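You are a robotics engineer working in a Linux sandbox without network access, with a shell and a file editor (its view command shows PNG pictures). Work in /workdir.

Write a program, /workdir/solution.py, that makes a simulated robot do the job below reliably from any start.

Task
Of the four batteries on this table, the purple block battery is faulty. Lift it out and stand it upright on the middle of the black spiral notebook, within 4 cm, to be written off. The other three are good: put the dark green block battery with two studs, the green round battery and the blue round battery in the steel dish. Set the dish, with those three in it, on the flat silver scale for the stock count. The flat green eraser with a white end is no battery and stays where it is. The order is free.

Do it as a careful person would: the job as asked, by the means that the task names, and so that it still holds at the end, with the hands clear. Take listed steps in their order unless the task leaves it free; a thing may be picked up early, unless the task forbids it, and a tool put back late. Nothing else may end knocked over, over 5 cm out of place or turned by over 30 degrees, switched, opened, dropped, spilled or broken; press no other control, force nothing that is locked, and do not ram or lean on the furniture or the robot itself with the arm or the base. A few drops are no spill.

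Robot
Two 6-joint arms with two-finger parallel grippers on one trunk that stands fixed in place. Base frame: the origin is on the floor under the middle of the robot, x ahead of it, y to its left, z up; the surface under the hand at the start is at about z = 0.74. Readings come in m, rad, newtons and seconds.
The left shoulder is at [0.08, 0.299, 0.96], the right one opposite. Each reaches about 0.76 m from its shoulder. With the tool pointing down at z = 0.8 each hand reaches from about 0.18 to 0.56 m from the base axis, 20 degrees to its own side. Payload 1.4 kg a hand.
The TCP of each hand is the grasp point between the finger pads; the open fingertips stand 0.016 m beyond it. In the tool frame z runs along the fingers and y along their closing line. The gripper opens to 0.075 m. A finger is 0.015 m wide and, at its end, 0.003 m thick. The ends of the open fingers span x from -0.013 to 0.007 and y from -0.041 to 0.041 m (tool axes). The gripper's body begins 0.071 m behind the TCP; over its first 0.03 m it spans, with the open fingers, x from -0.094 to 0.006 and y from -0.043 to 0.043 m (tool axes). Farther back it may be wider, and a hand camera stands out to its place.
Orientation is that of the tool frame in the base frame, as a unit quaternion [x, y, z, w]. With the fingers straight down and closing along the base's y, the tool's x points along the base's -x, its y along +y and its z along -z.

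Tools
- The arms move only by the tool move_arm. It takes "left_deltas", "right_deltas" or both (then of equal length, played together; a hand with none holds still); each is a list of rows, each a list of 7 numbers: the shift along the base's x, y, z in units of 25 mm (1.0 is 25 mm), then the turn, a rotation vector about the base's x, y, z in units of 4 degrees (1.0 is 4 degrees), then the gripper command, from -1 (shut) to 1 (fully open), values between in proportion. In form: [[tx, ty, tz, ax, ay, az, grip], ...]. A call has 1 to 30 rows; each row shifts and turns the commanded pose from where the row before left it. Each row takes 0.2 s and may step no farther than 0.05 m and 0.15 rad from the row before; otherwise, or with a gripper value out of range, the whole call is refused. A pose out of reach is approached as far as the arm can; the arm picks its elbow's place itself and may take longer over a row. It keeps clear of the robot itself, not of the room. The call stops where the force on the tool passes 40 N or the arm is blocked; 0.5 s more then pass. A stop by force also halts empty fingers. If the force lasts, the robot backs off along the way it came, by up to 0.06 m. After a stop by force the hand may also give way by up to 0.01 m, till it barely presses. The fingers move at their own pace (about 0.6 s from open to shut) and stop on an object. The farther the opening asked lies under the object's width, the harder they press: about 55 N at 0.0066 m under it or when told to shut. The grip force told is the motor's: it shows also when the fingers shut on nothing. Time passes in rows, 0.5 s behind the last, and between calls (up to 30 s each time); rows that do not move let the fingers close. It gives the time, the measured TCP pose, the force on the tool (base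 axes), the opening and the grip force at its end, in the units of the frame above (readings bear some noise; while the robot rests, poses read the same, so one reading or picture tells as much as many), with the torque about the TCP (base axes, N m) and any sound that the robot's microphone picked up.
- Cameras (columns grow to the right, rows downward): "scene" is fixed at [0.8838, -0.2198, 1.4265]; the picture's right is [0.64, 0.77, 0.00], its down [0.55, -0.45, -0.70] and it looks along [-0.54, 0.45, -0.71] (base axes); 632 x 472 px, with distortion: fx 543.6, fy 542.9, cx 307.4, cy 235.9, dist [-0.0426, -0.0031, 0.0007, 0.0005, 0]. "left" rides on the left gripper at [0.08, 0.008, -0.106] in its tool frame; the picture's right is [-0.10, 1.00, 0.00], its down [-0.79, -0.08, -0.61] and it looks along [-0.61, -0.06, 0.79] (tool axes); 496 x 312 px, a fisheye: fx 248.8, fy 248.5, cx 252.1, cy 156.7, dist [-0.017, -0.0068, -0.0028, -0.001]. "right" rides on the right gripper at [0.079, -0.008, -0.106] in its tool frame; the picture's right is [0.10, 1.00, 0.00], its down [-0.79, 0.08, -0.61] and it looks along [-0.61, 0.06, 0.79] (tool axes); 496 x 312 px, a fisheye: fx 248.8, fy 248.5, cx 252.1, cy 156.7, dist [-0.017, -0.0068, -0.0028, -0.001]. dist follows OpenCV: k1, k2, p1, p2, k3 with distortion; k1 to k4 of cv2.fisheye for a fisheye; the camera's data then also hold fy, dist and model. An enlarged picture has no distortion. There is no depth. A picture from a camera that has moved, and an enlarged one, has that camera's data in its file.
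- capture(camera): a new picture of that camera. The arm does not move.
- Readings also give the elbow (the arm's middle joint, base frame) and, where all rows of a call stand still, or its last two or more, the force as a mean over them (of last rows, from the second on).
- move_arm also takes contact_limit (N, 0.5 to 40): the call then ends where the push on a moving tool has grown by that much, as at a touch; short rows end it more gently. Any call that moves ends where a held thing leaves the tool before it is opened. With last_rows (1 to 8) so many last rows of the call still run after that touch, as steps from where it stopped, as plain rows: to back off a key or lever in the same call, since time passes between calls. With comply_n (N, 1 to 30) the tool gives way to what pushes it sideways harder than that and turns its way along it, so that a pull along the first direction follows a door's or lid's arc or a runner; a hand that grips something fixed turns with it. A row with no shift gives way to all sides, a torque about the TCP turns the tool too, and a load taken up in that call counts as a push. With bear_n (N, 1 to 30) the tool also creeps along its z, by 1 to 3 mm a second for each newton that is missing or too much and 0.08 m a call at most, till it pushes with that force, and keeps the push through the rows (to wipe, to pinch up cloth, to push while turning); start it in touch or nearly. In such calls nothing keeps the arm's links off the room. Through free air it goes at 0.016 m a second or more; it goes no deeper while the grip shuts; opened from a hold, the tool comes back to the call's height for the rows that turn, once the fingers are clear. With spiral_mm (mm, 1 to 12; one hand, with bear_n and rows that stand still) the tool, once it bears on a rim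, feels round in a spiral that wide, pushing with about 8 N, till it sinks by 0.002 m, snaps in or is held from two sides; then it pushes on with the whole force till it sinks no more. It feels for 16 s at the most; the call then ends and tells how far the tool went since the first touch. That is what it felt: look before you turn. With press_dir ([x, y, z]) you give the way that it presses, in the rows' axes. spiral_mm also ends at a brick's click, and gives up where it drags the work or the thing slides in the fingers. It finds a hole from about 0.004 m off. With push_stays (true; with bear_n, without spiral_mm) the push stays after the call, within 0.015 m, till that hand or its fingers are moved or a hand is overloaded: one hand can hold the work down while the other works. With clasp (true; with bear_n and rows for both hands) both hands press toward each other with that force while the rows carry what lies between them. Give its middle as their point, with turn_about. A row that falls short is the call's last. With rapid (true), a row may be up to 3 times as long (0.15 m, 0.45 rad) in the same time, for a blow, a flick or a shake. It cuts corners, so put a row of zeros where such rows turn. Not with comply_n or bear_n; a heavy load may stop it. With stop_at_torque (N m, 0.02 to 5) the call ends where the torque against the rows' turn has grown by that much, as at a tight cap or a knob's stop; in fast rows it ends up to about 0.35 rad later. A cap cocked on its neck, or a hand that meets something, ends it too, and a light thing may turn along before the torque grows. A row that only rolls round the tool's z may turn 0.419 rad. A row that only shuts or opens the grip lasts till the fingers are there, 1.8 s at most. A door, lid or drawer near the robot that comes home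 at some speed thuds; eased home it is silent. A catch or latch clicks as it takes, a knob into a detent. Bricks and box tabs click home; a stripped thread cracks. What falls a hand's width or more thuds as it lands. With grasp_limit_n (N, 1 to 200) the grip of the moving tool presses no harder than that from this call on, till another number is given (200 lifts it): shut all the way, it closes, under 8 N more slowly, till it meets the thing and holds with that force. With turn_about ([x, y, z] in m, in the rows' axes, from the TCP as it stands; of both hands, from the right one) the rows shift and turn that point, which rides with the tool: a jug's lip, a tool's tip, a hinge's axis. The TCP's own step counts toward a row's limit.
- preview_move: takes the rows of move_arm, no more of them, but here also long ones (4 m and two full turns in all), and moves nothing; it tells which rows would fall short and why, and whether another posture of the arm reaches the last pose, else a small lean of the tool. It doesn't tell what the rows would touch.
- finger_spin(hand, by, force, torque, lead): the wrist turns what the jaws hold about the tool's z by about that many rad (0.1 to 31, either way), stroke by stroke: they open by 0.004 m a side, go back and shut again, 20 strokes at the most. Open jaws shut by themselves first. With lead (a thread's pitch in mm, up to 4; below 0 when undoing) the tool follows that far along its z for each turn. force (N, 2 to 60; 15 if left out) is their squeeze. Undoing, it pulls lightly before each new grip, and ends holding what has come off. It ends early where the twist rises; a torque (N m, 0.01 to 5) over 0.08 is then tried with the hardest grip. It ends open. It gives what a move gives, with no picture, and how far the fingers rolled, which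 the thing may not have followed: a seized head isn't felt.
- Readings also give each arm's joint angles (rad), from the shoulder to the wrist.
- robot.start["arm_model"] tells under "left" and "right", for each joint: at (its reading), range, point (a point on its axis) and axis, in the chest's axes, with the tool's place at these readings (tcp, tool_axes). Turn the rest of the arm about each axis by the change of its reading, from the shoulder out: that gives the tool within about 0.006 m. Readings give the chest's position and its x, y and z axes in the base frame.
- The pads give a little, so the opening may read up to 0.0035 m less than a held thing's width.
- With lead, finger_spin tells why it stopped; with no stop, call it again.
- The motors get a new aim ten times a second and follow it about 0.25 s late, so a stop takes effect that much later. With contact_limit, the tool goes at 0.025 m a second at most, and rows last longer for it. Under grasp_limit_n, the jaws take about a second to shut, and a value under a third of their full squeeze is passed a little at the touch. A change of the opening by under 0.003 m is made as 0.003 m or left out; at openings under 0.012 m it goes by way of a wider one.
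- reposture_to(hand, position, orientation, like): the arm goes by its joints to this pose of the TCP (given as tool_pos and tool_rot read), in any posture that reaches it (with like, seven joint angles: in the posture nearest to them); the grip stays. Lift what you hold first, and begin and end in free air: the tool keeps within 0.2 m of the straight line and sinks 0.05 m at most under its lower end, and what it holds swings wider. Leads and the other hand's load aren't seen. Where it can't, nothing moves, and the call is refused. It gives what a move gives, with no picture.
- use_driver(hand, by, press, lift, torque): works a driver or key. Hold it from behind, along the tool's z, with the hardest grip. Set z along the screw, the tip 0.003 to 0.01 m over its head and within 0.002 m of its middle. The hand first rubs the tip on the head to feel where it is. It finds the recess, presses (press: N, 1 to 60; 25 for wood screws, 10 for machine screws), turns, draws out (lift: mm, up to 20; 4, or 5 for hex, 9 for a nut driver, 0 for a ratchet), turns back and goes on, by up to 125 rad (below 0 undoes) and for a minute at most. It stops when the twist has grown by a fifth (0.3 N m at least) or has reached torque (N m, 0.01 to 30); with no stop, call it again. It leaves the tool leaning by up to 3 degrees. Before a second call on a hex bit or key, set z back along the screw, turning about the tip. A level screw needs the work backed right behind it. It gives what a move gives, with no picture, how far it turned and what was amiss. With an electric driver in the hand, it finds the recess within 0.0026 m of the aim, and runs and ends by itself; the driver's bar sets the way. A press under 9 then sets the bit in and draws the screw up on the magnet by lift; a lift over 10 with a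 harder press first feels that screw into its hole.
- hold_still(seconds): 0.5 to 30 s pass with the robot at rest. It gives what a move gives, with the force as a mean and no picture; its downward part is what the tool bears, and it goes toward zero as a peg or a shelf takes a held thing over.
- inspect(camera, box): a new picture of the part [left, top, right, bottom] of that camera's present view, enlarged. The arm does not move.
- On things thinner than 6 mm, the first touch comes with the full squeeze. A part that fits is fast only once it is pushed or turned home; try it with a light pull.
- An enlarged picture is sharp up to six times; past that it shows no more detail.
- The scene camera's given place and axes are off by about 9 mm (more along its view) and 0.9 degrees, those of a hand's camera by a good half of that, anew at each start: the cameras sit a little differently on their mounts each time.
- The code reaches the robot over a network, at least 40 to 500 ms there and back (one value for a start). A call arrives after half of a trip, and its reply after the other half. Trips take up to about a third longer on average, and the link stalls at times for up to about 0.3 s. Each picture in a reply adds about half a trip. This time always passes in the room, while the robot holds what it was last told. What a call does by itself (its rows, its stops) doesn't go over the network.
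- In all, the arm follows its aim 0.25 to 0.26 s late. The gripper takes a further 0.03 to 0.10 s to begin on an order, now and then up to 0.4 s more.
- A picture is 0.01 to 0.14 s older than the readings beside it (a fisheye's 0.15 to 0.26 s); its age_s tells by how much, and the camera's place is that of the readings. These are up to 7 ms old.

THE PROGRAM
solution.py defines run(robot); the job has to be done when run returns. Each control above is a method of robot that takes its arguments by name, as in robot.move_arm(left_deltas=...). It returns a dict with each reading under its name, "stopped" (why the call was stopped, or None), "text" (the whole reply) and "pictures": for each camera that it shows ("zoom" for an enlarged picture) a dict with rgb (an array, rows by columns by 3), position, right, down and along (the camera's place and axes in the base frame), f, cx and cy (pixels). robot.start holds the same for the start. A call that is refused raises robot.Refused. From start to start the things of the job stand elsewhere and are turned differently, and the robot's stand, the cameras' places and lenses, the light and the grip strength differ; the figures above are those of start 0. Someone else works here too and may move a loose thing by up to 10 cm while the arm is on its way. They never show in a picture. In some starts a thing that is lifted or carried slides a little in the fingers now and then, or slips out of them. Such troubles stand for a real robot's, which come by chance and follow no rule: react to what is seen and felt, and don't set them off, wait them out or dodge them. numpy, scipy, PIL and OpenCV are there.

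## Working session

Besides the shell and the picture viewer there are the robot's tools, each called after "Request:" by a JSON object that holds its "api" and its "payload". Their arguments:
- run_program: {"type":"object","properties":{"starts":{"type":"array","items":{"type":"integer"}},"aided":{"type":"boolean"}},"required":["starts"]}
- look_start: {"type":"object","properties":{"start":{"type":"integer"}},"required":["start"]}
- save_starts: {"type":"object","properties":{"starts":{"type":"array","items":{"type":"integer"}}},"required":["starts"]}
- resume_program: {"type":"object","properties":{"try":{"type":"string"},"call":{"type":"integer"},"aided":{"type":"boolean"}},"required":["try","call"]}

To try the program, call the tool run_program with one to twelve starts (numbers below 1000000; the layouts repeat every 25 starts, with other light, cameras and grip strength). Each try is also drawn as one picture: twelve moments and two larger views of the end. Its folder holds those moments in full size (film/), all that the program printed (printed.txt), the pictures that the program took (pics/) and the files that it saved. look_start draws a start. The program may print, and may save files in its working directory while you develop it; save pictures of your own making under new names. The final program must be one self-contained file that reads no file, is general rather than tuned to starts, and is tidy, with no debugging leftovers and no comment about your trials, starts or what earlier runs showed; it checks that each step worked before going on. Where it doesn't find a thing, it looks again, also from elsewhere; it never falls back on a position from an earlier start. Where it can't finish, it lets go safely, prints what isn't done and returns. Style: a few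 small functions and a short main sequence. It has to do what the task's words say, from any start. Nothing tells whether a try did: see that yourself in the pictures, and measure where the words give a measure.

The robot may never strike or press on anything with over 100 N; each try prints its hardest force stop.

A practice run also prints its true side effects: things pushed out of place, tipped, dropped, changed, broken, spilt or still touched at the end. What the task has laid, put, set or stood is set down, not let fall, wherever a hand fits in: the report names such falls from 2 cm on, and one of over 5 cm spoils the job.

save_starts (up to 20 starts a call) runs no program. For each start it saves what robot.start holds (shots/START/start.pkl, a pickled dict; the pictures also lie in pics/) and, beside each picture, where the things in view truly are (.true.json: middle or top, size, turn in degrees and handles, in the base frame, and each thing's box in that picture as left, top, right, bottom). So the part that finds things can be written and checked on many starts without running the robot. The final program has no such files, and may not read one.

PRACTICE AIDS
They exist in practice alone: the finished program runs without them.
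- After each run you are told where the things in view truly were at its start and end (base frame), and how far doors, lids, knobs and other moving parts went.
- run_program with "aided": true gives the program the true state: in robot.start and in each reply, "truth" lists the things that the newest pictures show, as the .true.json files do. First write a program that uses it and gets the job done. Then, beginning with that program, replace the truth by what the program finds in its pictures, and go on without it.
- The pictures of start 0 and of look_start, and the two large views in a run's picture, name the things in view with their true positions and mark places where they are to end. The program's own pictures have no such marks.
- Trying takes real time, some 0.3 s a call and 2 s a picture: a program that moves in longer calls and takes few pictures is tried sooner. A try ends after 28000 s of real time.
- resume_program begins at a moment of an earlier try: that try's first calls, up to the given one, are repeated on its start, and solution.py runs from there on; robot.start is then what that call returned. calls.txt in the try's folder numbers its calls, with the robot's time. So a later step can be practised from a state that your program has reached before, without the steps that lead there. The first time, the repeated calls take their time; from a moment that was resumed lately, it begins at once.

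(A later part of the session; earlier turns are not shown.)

```bash
cd /workdir; ls; ls runs | tail -20; cat runs/018_start317/printed.txt | head -80
```

```text
dev
pics
runs
shots
solution.py
src
start0
trace.txt
017_start280
017_start282
017_start284
017_start285
017_start288
017_start289
017_start293
017_start297
018_start285
018_start302
018_start306
018_start312
018_start315
018_start316
018_start317
018_start319
018_start320
018_start321
018_start323
018_start324
Setback: the blue round battery is 3 cm from where it was expected
Setback: the right arm was stopped in row 2 (right hand): the force on the tool passed its limit at 40 N (the readings are from after the stop); the commanded pose is now the measured one
Setback: the notebook is 5 cm from where it was expected
Setback: the blue round battery is 4 cm from where it was expected
Setback: the blue round battery is 4 cm from where it was expected
Setback: the blue round battery is 3 cm from where it was expected
Setback: the blue round battery is 3 cm from where it was expected
Setback: the blue round battery is 3 cm from where it was expected
Setback: the blue round battery is 3 cm from where it was expected
Setback: the blue round battery is 3 cm from where it was expected
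Setback: the blue round battery is 3 cm from where it was expected
Not done: the blue round battery is not seen on or in the dish
real time 1050 s, cpu 196 s
```

```bash
cd /workdir; cat dev/sol.py | sed -n 1,560p
```

```text
"""Stands the faulty battery on the notebook, puts the good ones in the dish and the dish on the scale.

The scene camera makes a map of the table. Before every grip and every set-down the hand's own camera
corrects that map; heights are found by touch. After every step the table is surveyed again, and
whatever is not as it should be is done anew.
"""
from collections import namedtuple
from contextlib import suppress
from dataclasses import dataclass, replace
from itertools import combinations, islice, product

import cv2
import numpy as np
from numpy.linalg import norm
from scipy.ndimage import map_coordinates
from scipy.spatial.transform import Rotation

# ---------------------------------------------------------------- the things

PURPLE, GREEN_BLOCK = "purple block battery", "green block battery"
GREEN_CELL, BLUE_CELL, ERASER = "green round battery", "blue round battery", "eraser"
NOTEBOOK, DISH, SCALE = "notebook", "dish", "scale"
BLOCKS, CELLS, GOOD = (PURPLE, GREEN_BLOCK), (BLUE_CELL, GREEN_CELL), (BLUE_CELL, GREEN_CELL, GREEN_BLOCK)
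GOAL = {PURPLE: NOTEBOOK, BLUE_CELL: DISH, GREEN_CELL: DISH, GREEN_BLOCK: DISH, DISH: SCALE}
COLOUR = {PURPLE: "purple", BLUE_CELL: "blue", GREEN_CELL: "green", GREEN_BLOCK: "green", ERASER: "green"}

# Half sizes of the part that is looked for, and what studs, caps or a white end add to it.
HALF = {**dict.fromkeys(BLOCKS, (0.0128, 0.0084, 0.0225)), **dict.fromkeys(CELLS, (0.019, 0.0071, 0.0071)),
        ERASER: (0.0192, 0.011, 0.006), NOTEBOOK: (0.076, 0.105, 0.0065), SCALE: (0.11, 0.085, 0.009),
        DISH: (0.074, 0.074, 0.021)}
EXTRA = {**dict.fromkeys(BLOCKS, (0, 0, 0.003)), **dict.fromkeys(CELLS, (0.012, 0, 0)),
         ERASER: (0.023, 0, 0), NOTEBOOK: (0.004, 0, 0), SCALE: (0, 0, 0), DISH: (0.001, 0.001, 0)}
DISH_INNER, DISH_SLOPE, DISH_BOTTOM = 0.0645, 0.25, 0.014  # inner radius at half height, flare, floor's height
DISH_DROOP = 0.006  # held by its wall, the dish hangs this much lower than it stood
PAN_SHIFT = 0.018  # the scale's pan lies this far from its middle, away from the display
TABLE = 0.74
UP, LEVEL = np.array([0.0, 0.0, 1.0]), np.array([1.0, 1.0, 0.0])


class Setback(Exception):
    """A step did not go as planned and has to be taken up again."""


def turn(axis, angle):
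    """The rotation matrix, or matrices, about an axis."""
    return Rotation.from_rotvec(np.multiply.outer(angle, axis)).as_matrix()


def ring(count):
    """Unit vectors all round in the level plane."""
    return turn(UP, np.arange(count) * 2 * np.pi / count)[:, :, 0]


@dataclass
class Thing:
    name: str
    pos: np.ndarray
    rot: np.ndarray
    match: float = 1.0

    @property
    def bulk(self):
        return np.add(HALF[self.name], EXTRA[self.name])

    @property
    def top(self):
        return self.pos[2] + abs(self.rot[2]) @ self.bulk

    @property
    def bottom(self):
        return self.pos[2] - abs(self.rot[2]) @ HALF[self.name]

    @property
    def surface(self):
        """The height at which something rests on, or in, this thing."""
        return self.bottom + DISH_BOTTOM if self.name == DISH else self.top

    @property
    def middle(self):
        """The place on that surface where a load belongs."""
        shift = PAN_SHIFT * self.rot[:, 0] if self.name == SCALE else 0
        return at_level(self.pos + shift, self.surface)

    def covers(self, point):
        local = ((point - self.pos) @ self.rot)[:2]
        return norm(local) < HALF[DISH][0] if self.name == DISH else all(abs(local) < HALF[self.name][:2])

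    def distance(self, points, hollow):
        """How far points are from the thing or from the room under it; below 0 inside."""
        local = (np.maximum(points, [-np.inf, -np.inf, self.pos[2]]) - self.pos) @ self.rot
        if self.name != DISH:
            return box_distance(abs(local) - self.bulk)
        radius = norm(local[..., :2], axis=-1)
        inner = hollow * (DISH_INNER + DISH_SLOPE * np.minimum(local[..., 2], HALF[DISH][2]))
        sideways = np.maximum(inner - radius, radius - self.bulk[0])
        return box_distance(np.stack([sideways, local[..., 2] - self.bulk[2]], -1))


def box_distance(excess):
    return norm(np.maximum(excess, 0), axis=-1) + np.minimum(excess.max(-1), 0)


def resting_turns(name):
    """The ways a thing can rest on a level surface."""
    lying = [turn([1, 0, 0], np.pi / 2), turn([0, 1, 0], np.pi / 2)] if name in BLOCKS else []
    return [np.eye(3)] + lying


def is_low(thing):
    return thing.top - thing.bottom < 0.035


def apart(a, b):
    return norm((a - b)[:2])


def at_level(pos, z):
    return np.append(pos[:2], z)



# ---------------------------------------------------------------- seeing

WOOD = np.array([220.0, 184.0, 126.0])  # pictures are balanced so that the table has this colour
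ROOM_CAST = (0.02, 0, -0.09), (0.055, 0, -0.03)  # the least and the most tint that the grey room then has
WORK_MIDDLE, WORK_REACH = np.array([0.48, 0.04, TABLE]), np.array([0.32, 0.66])
# Seen under a cosine below this, a glossy face mirrors the table and loses its colour.
GRAZING = {PURPLE: 0.08, GREEN_BLOCK: 0.2, BLUE_CELL: 0.25, GREEN_CELL: 0.25, ERASER: 0.0}
FINGERTIP, TIP_SPACING = np.array([0.005, 0.0, 0.015]), 0.078


class View:
    """One picture with its camera's geometry and its balanced colours."""

    def __init__(self, picture, gains=1.0, shift=0.0):
        self.picture = picture
        self.origin = np.add(picture["position"], shift)
        self.axes = np.array([picture["right"], picture["down"], picture["along"]])
        self.focal = np.array([picture["f"], picture.get("fy", picture["f"])])
        self.centre = np.array([picture["cx"], picture["cy"]])
        self.size = np.array(picture["rgb"].shape[1::-1])
        self.fisheye = picture.get("model") == "fisheye"
        self.dist = np.array(picture.get("dist", [0.0] * 5), float)
        rgb = cv2.GaussianBlur(picture["rgb"].astype(np.float32), (0, 0), 0.8) * gains
        red, green, blue = np.log(rgb + 6).transpose(2, 0, 1)
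        self.red, self.blue, self.light = red - green, blue - green, green - np.log(WOOD[1] + 6)
        overexposed_wood = (picture["rgb"][..., 0] > 248) & (self.blue < -0.2)
        self.red[overexposed_wood] = np.log(WOOD[0] / WOOD[1])

    def project(self, points):
        local = (points - self.origin) @ self.axes.T
        flat = local[..., :2] / np.maximum(local[..., 2:], 1e-3)
        r2, k = (flat ** 2).sum(-1, keepdims=True) + 1e-12, self.dist
        if self.fisheye:
            angle = np.arctan(np.sqrt(r2))
            flat = flat * angle * np.polyval([*k[::-1], 1], angle ** 2) / np.sqrt(r2)
        else:
            r2, skew = np.minimum(r2, 2), k[[3, 2]]
            flat = flat * (np.polyval([k[4], k[1], k[0], 1], r2) + 2 * (flat @ skew)[..., None]) + r2 * skew
        return flat * self.focal + self.centre

    def ray(self, pixel):
        undistort = cv2.fisheye.undistortPoints if self.fisheye else cv2.undistortPoints
        flat = undistort(((pixel - self.centre) / self.focal).reshape(1, 1, 2), np.eye(3), self.dist)
        return np.append(flat, 1) @ self.axes

    def at_height(self, ray, z):
        return self.origin + ray * (z - self.origin[2]) / ray[2]

    def pixel_size(self, point):
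        return norm(point - self.origin) / self.focal[0]

    def sample(self, image, points, outside=np.nan, order=1):
        pixels = np.moveaxis(self.project(points), -1, 0)[::-1]
        return map_coordinates(image, pixels, order=order, cval=outside)

    def shows(self, point, margin):
        pixel, margin = self.project(point), margin / self.pixel_size(point)
        return all(pixel > margin) and all(pixel < self.size - margin)

    def hide(self, bodies):
        """Blanks out convex bodies, each given by its points."""
        hidden = np.zeros(self.red.shape, np.uint8)
        for points in bodies:
            cv2.fillConvexPoly(hidden, cv2.convexHull(self.project(points).astype(np.int32)), 1)
        self.red[cv2.dilate(hidden, np.ones((11, 11))) > 0] = np.nan

    def mask(self, colour):
        red, blue = self.red, self.blue
        mask = {"green": (red + 0.46 * blue < -0.2) & (blue < -0.05) & (red + blue < -0.34),
                "blue": (red < -0.05) & (blue > 0.08) & (blue - red > 0.3),
                "purple": (red > 0.12) & (red + blue > 0.25) & (red - blue < 0.5)}[colour]
        if colour == "purple":  # its flanks turn brownish where they mirror the table
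            faint = (red > 0.12) & (red + 0.5 * blue > 0.14) & (red - blue < 0.6)
            _, labels = cv2.connectedComponents(faint.astype(np.uint8))
            mask = np.isin(labels, labels[faint & (red > 0.12) & (blue > 0.25)])
        return mask.astype(np.uint8)


def white_balance(picture):
    """The gains that give the table its known colour, as far as they leave the room grey: it may be overexposed."""
    rgb, view = picture["rgb"], View(picture)
    grid = np.stack(np.meshgrid(np.linspace(0.25, 0.7, 40), np.linspace(-0.5, 0.5, 60), [TABLE]), -1)
    colours = np.stack([view.sample(rgb[..., k], grid, 0).ravel() for k in range(3)], 1).astype(float)
    wood = (colours[:, 0] > 1.18 * colours[:, 2]) & (colours[:, 1] > 80)
    gains = WOOD / np.median(colours[wood], 0) if wood.any() else np.ones(3)
    view = View(picture, gains)
    grey = (view.blue > -0.2) & (rgb.max(2) < 245) & (rgb.min(2) > 25)
    cast = np.array([np.median(view.red[grey]), 0, np.median(view.blue[grey])])
    return gains * np.exp(np.clip(cast, *ROOM_CAST) - cast)


def mount_error(view, brightest, pos, rot):
    """How far a hand's camera sits from its stated place (tool axes), told by the open fingertips."""
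    rays = []
    for side in (-0.5, 0.5):
        left, top = view.project(pos + rot @ (FINGERTIP + [0, side * TIP_SPACING, 0])).astype(int) - 24
        patch = cv2.resize(brightest[top:top + 56, left:left + 48], None, fx=4, fy=4, interpolation=cv2.INTER_CUBIC)
        dark = patch < np.mean(np.percentile(patch, [2, 50]))
        _, labels = cv2.connectedComponents(dark.astype(np.uint8))
        rows, columns = np.nonzero(labels == 1 + np.bincount(labels[-1], minlength=2)[1:].argmax())
        if not len(rows):
            return None
        apex = np.array([columns[rows < rows.min() + 8].mean(), rows.min()])
        rays.append(view.ray((apex + 0.5) / 4 - 0.5 + [left, top]) @ rot)
    ranges, misfit, *_ = np.linalg.lstsq(np.c_[-rays[0], rays[1]], [0, TIP_SPACING, 0], rcond=None)
    error = FINGERTIP - ranges @ rays / 2 - (view.origin - pos) @ rot
    return error if misfit.sum() < 0.0015 ** 2 and norm(error) < 0.02 else None


def edge_distances(mask, bridge):
    """Each pixel's distance from the rim of the mask's patches, their lettering filled in up to `bridge` pixels."""
    disc = cv2.getStructuringElement(cv2.MORPH_ELLIPSE, (int(np.clip(bridge, 3, 31)) | 1,) * 2)
    mask = cv2.morphologyEx(cv2.morphologyEx(mask, cv2.MORPH_OPEN, np.ones((3, 3))), cv2.MORPH_CLOSE, disc)
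    cv2.drawContours(mask, cv2.findContours(mask, cv2.RETR_EXTERNAL, cv2.CHAIN_APPROX_NONE)[0], -1, 1, -1)
    outside, inside = (cv2.distanceTransform(m, cv2.DIST_L2, 5) for m in (1 - mask, mask))
    return np.clip(np.where(mask, 0.5 - inside, outside - 0.5), -200, 200)


def perimeter(is_round):
    """Points all round a unit circle or square in the level plane, and the outward normals there."""
    normals = ring(48)
    edge = normals if is_round else normals / abs(normals).max(1, keepdims=True)
    return edge, normals if is_round else np.trunc(edge * 1.001)


def block_outline(name, toward):
    """The edges round those faces of a unit cube that show their colour."""
    corners = np.array(list(product((-1, 1), repeat=3)))
    edges = np.array([pair for pair in combinations(corners, 2) if np.dot(*pair) == 1])
    shown = (abs(toward) - HALF[name]) / norm(toward) > GRAZING[name]
    return edges[(edges.mean(1) * toward * shown > 0).sum(1) == 1]


def sleeve_outline(name, toward):
    """The edges round the near side of a round or square unit sleeve."""
    edge, normals = (np.roll(values, 1, 1) for values in perimeter(name in CELLS))
    facing_us = normals @ toward / norm(toward)
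    shown = facing_us > min(GRAZING[name], facing_us.max() / 2)
    shown |= (name == ERASER) & (abs(normals).sum(1) > 1) & (np.roll(shown, 1) | np.roll(shown, -1))
    end = np.roll(edge, -facing_us.argmin(), 0)[np.roll(shown, -facing_us.argmin())]
    points = np.vstack([end + [1, 0, 0], end[::-1] - [1, 0, 0]])
    return np.stack([points, np.roll(points, -1, 0)], 1)


def silhouette(view, name, pos, rot, count=64):
    """Evenly spaced points on the outline of a small thing's coloured part."""
    edges = (block_outline if name in BLOCKS else sleeve_outline)(name, (view.origin - pos) @ rot)
    starts, ends = (edges * HALF[name] @ rot.T + pos).transpose(1, 0, 2)
    run = np.append(0, np.cumsum(norm(view.project(ends) - view.project(starts), axis=1)))
    share, index = np.modf(np.interp((np.arange(count) + 0.5) * run[-1] / count, run, np.arange(len(run))))
    return starts[index.astype(int)] + share[:, None] * (ends - starts)[index.astype(int)]


def fit_small(view, distances, guess, give):
    """Moves a small thing till its outline lies on the colour's edge; give: doubt in height and tilt."""
    scale = view.pixel_size(guess.pos)
    crispness = 3 if guess.name in BLOCKS else 1  # a crisp outline tells its distance better than a glossy one
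    stiffness = 1 / np.array([1, 1, crispness * give[0], give[1], give[1], 100]) ** 2
    state, nudge = np.zeros(6), np.repeat([0.0003, 0.015], 3)
    for soft in np.geomspace(0.005, 0.0006, 14):
        rot = turn(state[3:] * LEVEL, 1.0) @ turn(UP, state[5]) @ guess.rot
        arms = silhouette(view, guess.name, guess.pos + state[:3], rot) - guess.pos - state[:3]
        moves = [0 * arms] + [0 * arms + e for e in np.eye(3) * nudge[0]]
        moves += [np.cross(e, arms) for e in np.eye(3) * nudge[3]]
        values = view.sample(distances, guess.pos + state[:3] + arms + moves, 200) * scale
        slopes = np.clip(values[1:] - values[0], -0.001, 0.001) / nudge[:, None]
        weighted = slopes / (1 + (values[0] / soft) ** 2) / (2 * soft) ** 2
        normal = weighted @ slopes.T + np.diag(stiffness + 1 / (25 * nudge) ** 2)
        state -= np.linalg.solve(normal, weighted @ values[0] + stiffness * state)
    match = np.mean(1 / (1 + (values[0] / 0.0012) ** 4))
    return Thing(guess.name, guess.pos + state[:3] * LEVEL, turn(UP, state[5]) @ guess.rot, match)


def stud_size(view, block, end):
    """The radius of the widest gap in a block's colour at one of its ends."""
    core, face = (np.array(list(product(np.linspace(-1, 1, 21), np.linspace(-1, 1, 15), [z]))) * block.bulk
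                  @ block.rot.T + block.pos for z in (0, end))
    _, labels = cv2.connectedComponents(view.mask(COLOUR[block.name]))
    own = np.uint8(labels == 1 + np.bincount(view.sample(labels, core, 0, order=0), minlength=2)[1:].argmax())
    if not own.any():
        return 0.0
    gaps = np.uint8(cv2.fillConvexPoly(0 * own, cv2.convexHull(cv2.findNonZero(own)), 1) > own)
    return view.sample(cv2.distanceTransform(gaps, cv2.DIST_L2, 5), face, 0).max() * view.pixel_size(block.pos)


def studs_first(view, block, before):
    """A block with its own z toward the studs: up if it stands, else as the end in view tells, else as before."""
    toward = (view.origin - block.pos) / norm(view.origin - block.pos) @ block.rot[:, 2]
    size = stud_size(view, block, np.sign(toward))
    studded, plain = size > 0.0014, size < 0.0008 and abs(toward) > 0.45
    if not is_low(block):
        return replace(block, match=block.match + 0.1 * studded - 0.1 * plain)
    if studded or plain:
        right_way = studded == (toward > 0)
    else:
        right_way = before is None or before.rot[:, 2] @ block.rot[:, 2] > -0.5
    return replace(block, rot=block.rot if right_way else block.rot * [-1, 1, -1], match=block.match + 0.1 * studded)


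def outline_match(view, name, poses, band, line_worth):
    """For poses (place, tilt, turn) of a big thing: the share of its outline that parts grey from wood.

    Where grey lies behind the dish, its rim still shows as a line of light, which counts with line_worth.
    """
    (edge, normals), half = perimeter(name == DISH), np.array(HALF[name])
    rot = Rotation.from_rotvec(poses[:, 3:] * LEVEL).as_matrix() @ turn(UP, poses[:, 5])

    def read(image, outward, rise):
        local = (edge + rise * UP) * half + outward * normals
        return view.sample(image, local @ rot.transpose(0, 2, 1) + poses[:, None, :3])

    grey = np.clip((0.44 - view.red + view.blue) / 0.24, 0, 1)
    inside, outside = read(grey, -band, 1), read(grey, band, 1)
    if name == DISH:
        line = np.ptp([read(view.light, outward, 1) for outward in (-0.003, -0.001, 0.001)], axis=0)
        return np.nan_to_num(inside * np.maximum(1 - outside, line_worth * np.minimum(line / 0.25, 1))).mean(1)
    dark = np.clip((-0.15 - read(view.light, -band - 0.008, 1)) / 0.65, 0, 1)
    shade = 0.4 + 0.6 * (dark if name == NOTEBOOK else 1 - dark)
    return np.nan_to_num(inside * shade * (1 - np.fmin(outside, read(grey, band, -1)))).mean(1)


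def fit_big(view, name, around, reach, give, coarsest=0.014):
    """Searches for the notebook, the dish or the scale, ever more finely round the best poses so far."""
    random = np.random.default_rng(0)
    count = int(np.prod(reach) * 2e5) + 4000
    span = np.array([*reach, 1.5 * give[0], 0, 0, 0 if name == DISH else np.pi])
    poses = np.append(around, [0, 0, 0]) + random.uniform(-1, 1, (count, 6)) * span
    poses = poses[~(view.sample(view.red - view.blue, poses[:, :3] + HALF[name] * UP, 1) > 0.35)]
    if not len(poses):
        return Thing(name, around, np.eye(3), 0.0)
    line_worth = 0.55 if view.fisheye and around[2] < TABLE + 0.03 else 0.9  # from close by its floor shows one too
    for band in np.geomspace(coarsest, 0.0015, 9):
        match = outline_match(view, name, poses, band, line_worth)
        doubt = ((poses[:, 2:5] - [around[2], 0, 0]) / [give[0], give[1], give[1]]) ** 2
        best = np.argsort(0.003 * doubt.sum(1) - match)[:25]
        found, quality = poses[best[:8]], match[best[0]]
        spread = np.minimum(band * np.array([0.5, 0.5, 0.8, 8, 8, 6]), [1, 1, give[0], give[1], give[1], span[5]])
        poses = np.repeat(poses[best], 40, 0) + random.normal(size=(40 * len(best), 6)) * spread
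    pose = found[norm(found[:, :2] - found[0, :2], axis=1) < 0.005].mean(0)
    return Thing(name, at_level(pose, around[2]), turn(UP, found[0, 5]), quality)


def facing(view, scale, before):
    """The scale with its own x pointing away from the pale green display."""
    if before is not None and abs(before.rot[:, 0] @ scale.rot[:, 0]) > 0.9:
        right_way = before.rot[:, 0] @ scale.rot[:, 0] > 0
    else:
        strip = np.array(list(product(np.linspace(0.075, 0.095, 5), np.linspace(-0.04, 0.04, 17), [HALF[SCALE][2]])))
        front, back = (np.nanmean(view.sample(view.red + view.blue, scale.pos + strip * [end, 1, 1] @ scale.rot.T))
                       for end in (-1, 1))
        right_way = not front > back
    return scale if right_way else replace(scale, rot=scale.rot * [-1, -1, 1])


# ---------------------------------------------------------------- planning

HANDS, OPEN = ("left", "right"), 0.075
UPPER_ARM, FOREARM, WRIST_TO_TCP = 0.264, 0.2523, np.array([0.044, 0.0, 0.1663])
DOWN = np.diag([-1.0, 1.0, -1.0])
TRUNK_CORNER = np.array([0.17, 0.46, 0.87])
AWKWARD, TOO_COSTLY = 7, 14

Plan = namedtuple("Plan", "hold spot goal cost")  # the goal is None for a spot on the bare table


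@dataclass
class Hold:
    """Where a hand grips a thing, in the thing's own axes, with its width there and the opening to come with."""
    hand: str
    pos: np.ndarray
    rot: np.ndarray
    width: float
    gap: float
    cost: float

    def at(self, pos, rot):
        return pos + rot @ self.pos, rot @ self.rot


def slack(shoulder, pos, rot):
    """How far the arm stays from its limits at these tool poses, in rad; below 0 out of reach."""
    x, y, z = np.moveaxis(pos - rot @ WRIST_TO_TCP - shoulder, -1, 0)
    local = turn(UP, -np.arctan2(y, x)) @ rot
    pitch = np.arctan2(local[..., 0, 2], local[..., 2, 2]) % (2 * np.pi)
    cos, sin = np.cos(pitch), np.sin(pitch)
    roll = np.arctan2(*(local[..., 0, k] * cos - local[..., 2, k] * sin for k in (1, 0)))
    out, up = np.hypot(x, y) - 0.02 - 0.074 * sin, z - 0.074 * cos
    span = np.hypot(out, up)
    bend = np.arccos(np.clip((span ** 2 - UPPER_ARM ** 2 - FOREARM ** 2) / (2 * UPPER_ARM * FOREARM), -1, 1))
    upper = np.arctan2(out, up) - np.arctan2(FOREARM * np.sin(bend), UPPER_ARM + FOREARM * np.cos(bend))
    return np.min([10 * (UPPER_ARM + FOREARM - 0.005 - span), 2.6 - bend, 1.53 - abs(pitch - upper - bend - 0.24),
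                   2.0 - abs(roll), 1.3 - abs(np.arcsin(local[..., 1, 2])), 10 * (np.hypot(x, y) - 0.15)], 0)


def hand_shape(gap):
    """Points on the two wedge-shaped fingers, the gripper's body and its camera, in the tool's axes."""
    z = np.linspace(0.016, -0.054, 11)
    back = np.interp(-z, [-0.016, 0.04, 0.054], [-0.007, -0.057, -0.094])
    outer = gap / 2 + np.interp(-z, [-0.016, 0.008, 0.048], [0.003, 0.0065, 0.024])
    fingers = [np.c_[x, side * outer, z] for x in (back, back / 2, 0 * z + 0.007) for side in (-1, 1)]
    body = product(np.linspace(-0.094, 0.006, 5), np.linspace(-0.05, 0.05, 5), [-0.066])
    camera = product((0.07, 0.095), (-0.02, 0.0, 0.02), (-0.101, -0.125))
    return np.vstack([*fingers, *body, *camera])


def body_shape(thing):
    """Points on a thing, in its own axes."""
    if thing.name == DISH:
        return np.vstack([ring(24) * thing.bulk + rise * UP * HALF[DISH] for rise in (-1, 1)])
    return np.array(list(product(np.linspace(-1, 1, 5), (-1, 1), (-1, 0, 1)))) * thing.bulk


def placed(shape, pos, rot):
    return shape @ np.swapaxes(rot, -1, -2) + pos[..., None, :]


def room(things, points, floor=TABLE, hollow=True):
    """The least distance of each set of points from the things that rise above a floor."""
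    gaps = [thing.distance(points, hollow) for thing in things if thing.top > floor + 0.004]
    return np.min([np.ones(points.shape[:-1]), *gaps], (0, -1))


def worry(margin, scale):
    """A cost that grows as a margin shrinks, and is endless where there is none."""
    return np.where(margin > 0, 5 * np.exp(-abs(margin) / scale), np.inf)


def pose_cost(arms, hand, pos, rot, gap, things, floor):
    """How awkward tool poses are: near the arm's limits, near other things, leaning, or tried before in vain."""
    shoulder = arms.shoulder(hand)
    reach = np.minimum(slack(shoulder, pos, rot), slack(shoulder, pos + 0.07 * UP, rot))
    shape, costs, ok = hand_shape(gap), np.full(len(pos), np.inf), reach > 0
    points = placed(shape, pos[ok], rot[ok])
    over_floor = points[:, shape[:, 2] < -0.03, 2].min(-1) - floor
    free = np.min([room(things, points, floor), arms.room_from_trunk(hand, points), over_floor], 0)
    lean = np.arccos(np.clip(-rot[ok, 2, 2], -1, 1))
    costs[ok] = worry(reach[ok], 0.08) + worry(free, 0.006) + (lean / 0.55) ** 3
    for failed_pos, failed_rot in arms.failures[hand]:
        costs += 2.5 * (norm((pos - failed_pos) * LEVEL, axis=1) < 0.07) * ((rot * failed_rot).sum((1, 2)) > 2.97)
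    return costs


def release_gap(thing, width):
    return OPEN if thing.name == PURPLE else min(width + (0.009 if is_low(thing) else 0.026), OPEN)


def pinches(thing):
    """Each (point, closing line, way down, width, cost) at which a thing can be pinched."""
    if thing.name == DISH:
        cos, sin = np.array([1, DISH_SLOPE]) / np.hypot(1, DISH_SLOPE)
        pinch = HALF[DISH] + 0.002 * LEVEL - 0.016 * np.array([sin, sin, cos])
        return [(thing.pos + (out + UP) * pinch, cos * out - sin * UP, -cos * UP - sin * out, 0.003, 0)
                for out in ring(20)]
    point = thing.pos + 0.008 * (thing.name in BLOCKS) * thing.rot[:, 2]
    widths = 2 * np.array(HALF[thing.name]) + EXTRA[thing.name]
    return [(point, thing.rot[:, k], -UP, widths[k], np.interp(widths[k], [0.017, 0.026, 0.05], [0, 0.5, 5]))
            for k in range(3) if abs(thing.rot[2, k]) < 0.5]


def holds(arms, things, name, hand):
    """A hand's holds on a thing: either way round, leaning about the closing line, opened as wide as there is room."""
    thing, around = things[name], [other for other in things.values() if other.name != name]
    leans = [-12, 0, 12, 24, 35] if name == DISH else [-30, -15, 0, 12, 24, 35] + [45] * (name in BLOCKS)
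    now, facing_now = arms.pose(hand)
    for (point, across, down, width, cost), flip, lean in product(pinches(thing), (1, -1), np.radians(leans)):
        rot = np.c_[np.cross(across, down) * flip, across * flip, down] @ turn([0, 1, 0], -lean)
        pos = point - 0.008 * rot[:, 2]
        if name != DISH:
            pos[2] = thing.bottom + (0.002 if is_low(thing) else 0.018) - 0.016 * rot[2, 2] + 0.007 * abs(rot[2, 0])
        if apart(thing.pos, now) < 0.12:
            cost += Rotation.from_matrix(rot @ facing_now.T).magnitude()
        gaps = np.minimum(width + np.array([0.032, 0.022, 0.013]) + 0.008 * (name == DISH), OPEN)
        costs = cost + np.array([0, 0.5, 1.5]) + [
            pose_cost(arms, hand, pos[None], rot[None], gap, around, thing.bottom)[0] for gap in gaps]
        yield Hold(hand, (pos - thing.pos) @ thing.rot, thing.rot.T @ rot, width, gaps[costs.argmin()], costs.min())


def bare_places(things):
    """Places on the table, within the part of it that the things on it show to be there."""
    corners = np.vstack([placed(body_shape(thing), thing.pos, thing.rot) for thing in things.values()])
    grid = np.array(list(product(np.linspace(0.26, 0.56, 7), np.linspace(-0.4, 0.4, 17), [TABLE])))
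    return grid[((grid > corners.min(0) + 0.02) & (grid < corners.max(0) - 0.02))[:, :2].all(1)]


def spots(things, thing, goal):
    """Places, turns and their costs for a thing on its goal, or on the bare table if the goal is None."""
    rots = turn(UP, np.arange(24) * np.pi / 12) @ (np.eye(3) if thing.name == PURPLE and goal else thing.rot)
    if goal is None:
        floors, rots = bare_places(things), rots[::2]
    elif goal.name == DISH:
        floors = goal.middle + np.vstack([0 * UP, 0.01 * ring(6), 0.019 * ring(12), 0.027 * ring(24), 0.036 * ring(16)])
    else:
        floors = goal.middle + np.vstack([0 * UP, 0.01 * ring(8)])
    places = np.repeat(floors + UP * (abs(rots[0, 2]) @ HALF[thing.name]), len(rots), 0)
    rots, away = np.tile(rots, (len(floors), 1, 1)), (places - (goal.middle if goal else thing.pos)) * LEVEL
    if goal and thing.name in CELLS:  # side by side, with room between them
        along, across = (abs((away * rots[:, :, k]).sum(1)) for k in (0, 1))
        return places, rots, 120 * abs(across - 0.027) + 60 * along
    return places, rots, norm(away, axis=1) * (3 if goal is None else 80 if goal.name == DISH else 150)


def way(shoulder, start, end, step):
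    """Poses that lead round the shoulder, keep a load level and never turn the wrist through its stop."""
    def polar(pos, rot):
        heading = np.arctan2(*(pos - shoulder)[1::-1])
        twist = (np.arctan2(-rot[0, 1], rot[1, 1]) - heading + np.pi) % (2 * np.pi) - np.pi
        return np.array([apart(pos, shoulder), heading, pos[2], heading + twist]), turn(UP, -heading - twist) @ rot

    (first, tilt), (last, last_tilt) = polar(*start), polar(*end)
    swing, change = Rotation.from_matrix(last_tilt @ tilt.T).as_rotvec(), abs(last - first)
    length = max(norm(change[:3] * [1, max(first[0], last[0]), 1]), (change[3] + norm(swing)) / 3.4)
    shares = np.linspace(0, 1, int(length / step) + 2)
    radius, heading, height, yaw = (first + np.outer(shares, last - first)).T
    places = np.c_[shoulder[:2] + radius[:, None] * turn(UP, heading)[:, :2, 0], height]
    return places, turn(UP, yaw) @ turn(swing, shares) @ tilt


def contents(things):
    """The names of the small things that are in the dish."""
    return [name for name in COLOUR if name in things and DISH in things and things[DISH].covers(things[name].pos)]


def others(things, name):
    """All things but this one and what rides in it."""
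    riding = contents(things) if name == DISH else []
    return [thing for thing in things.values() if thing.name not in (name, *riding)]


def plans(arms, things, name, goal, options):
    """The feasible plans with these holds, the easiest first."""
    thing, around, floor = things[name], others(things, name), goal.surface if goal else TABLE
    places, rots, costs = spots(things, thing, goal)
    costs += worry(room(around, placed(body_shape(thing), places, rots), floor) - (0 if goal else 0.025), 0.005)
    places, rots, costs = (values[costs < TOO_COSTLY] for values in (places, rots, costs))
    ranked, best = [], TOO_COSTLY
    for hold in sorted(options, key=lambda hold: hold.cost):
        if hold.cost > best or not len(costs):
            break
        totals = hold.cost + costs + pose_cost(arms, hold.hand, *hold.at(places, rots),
```

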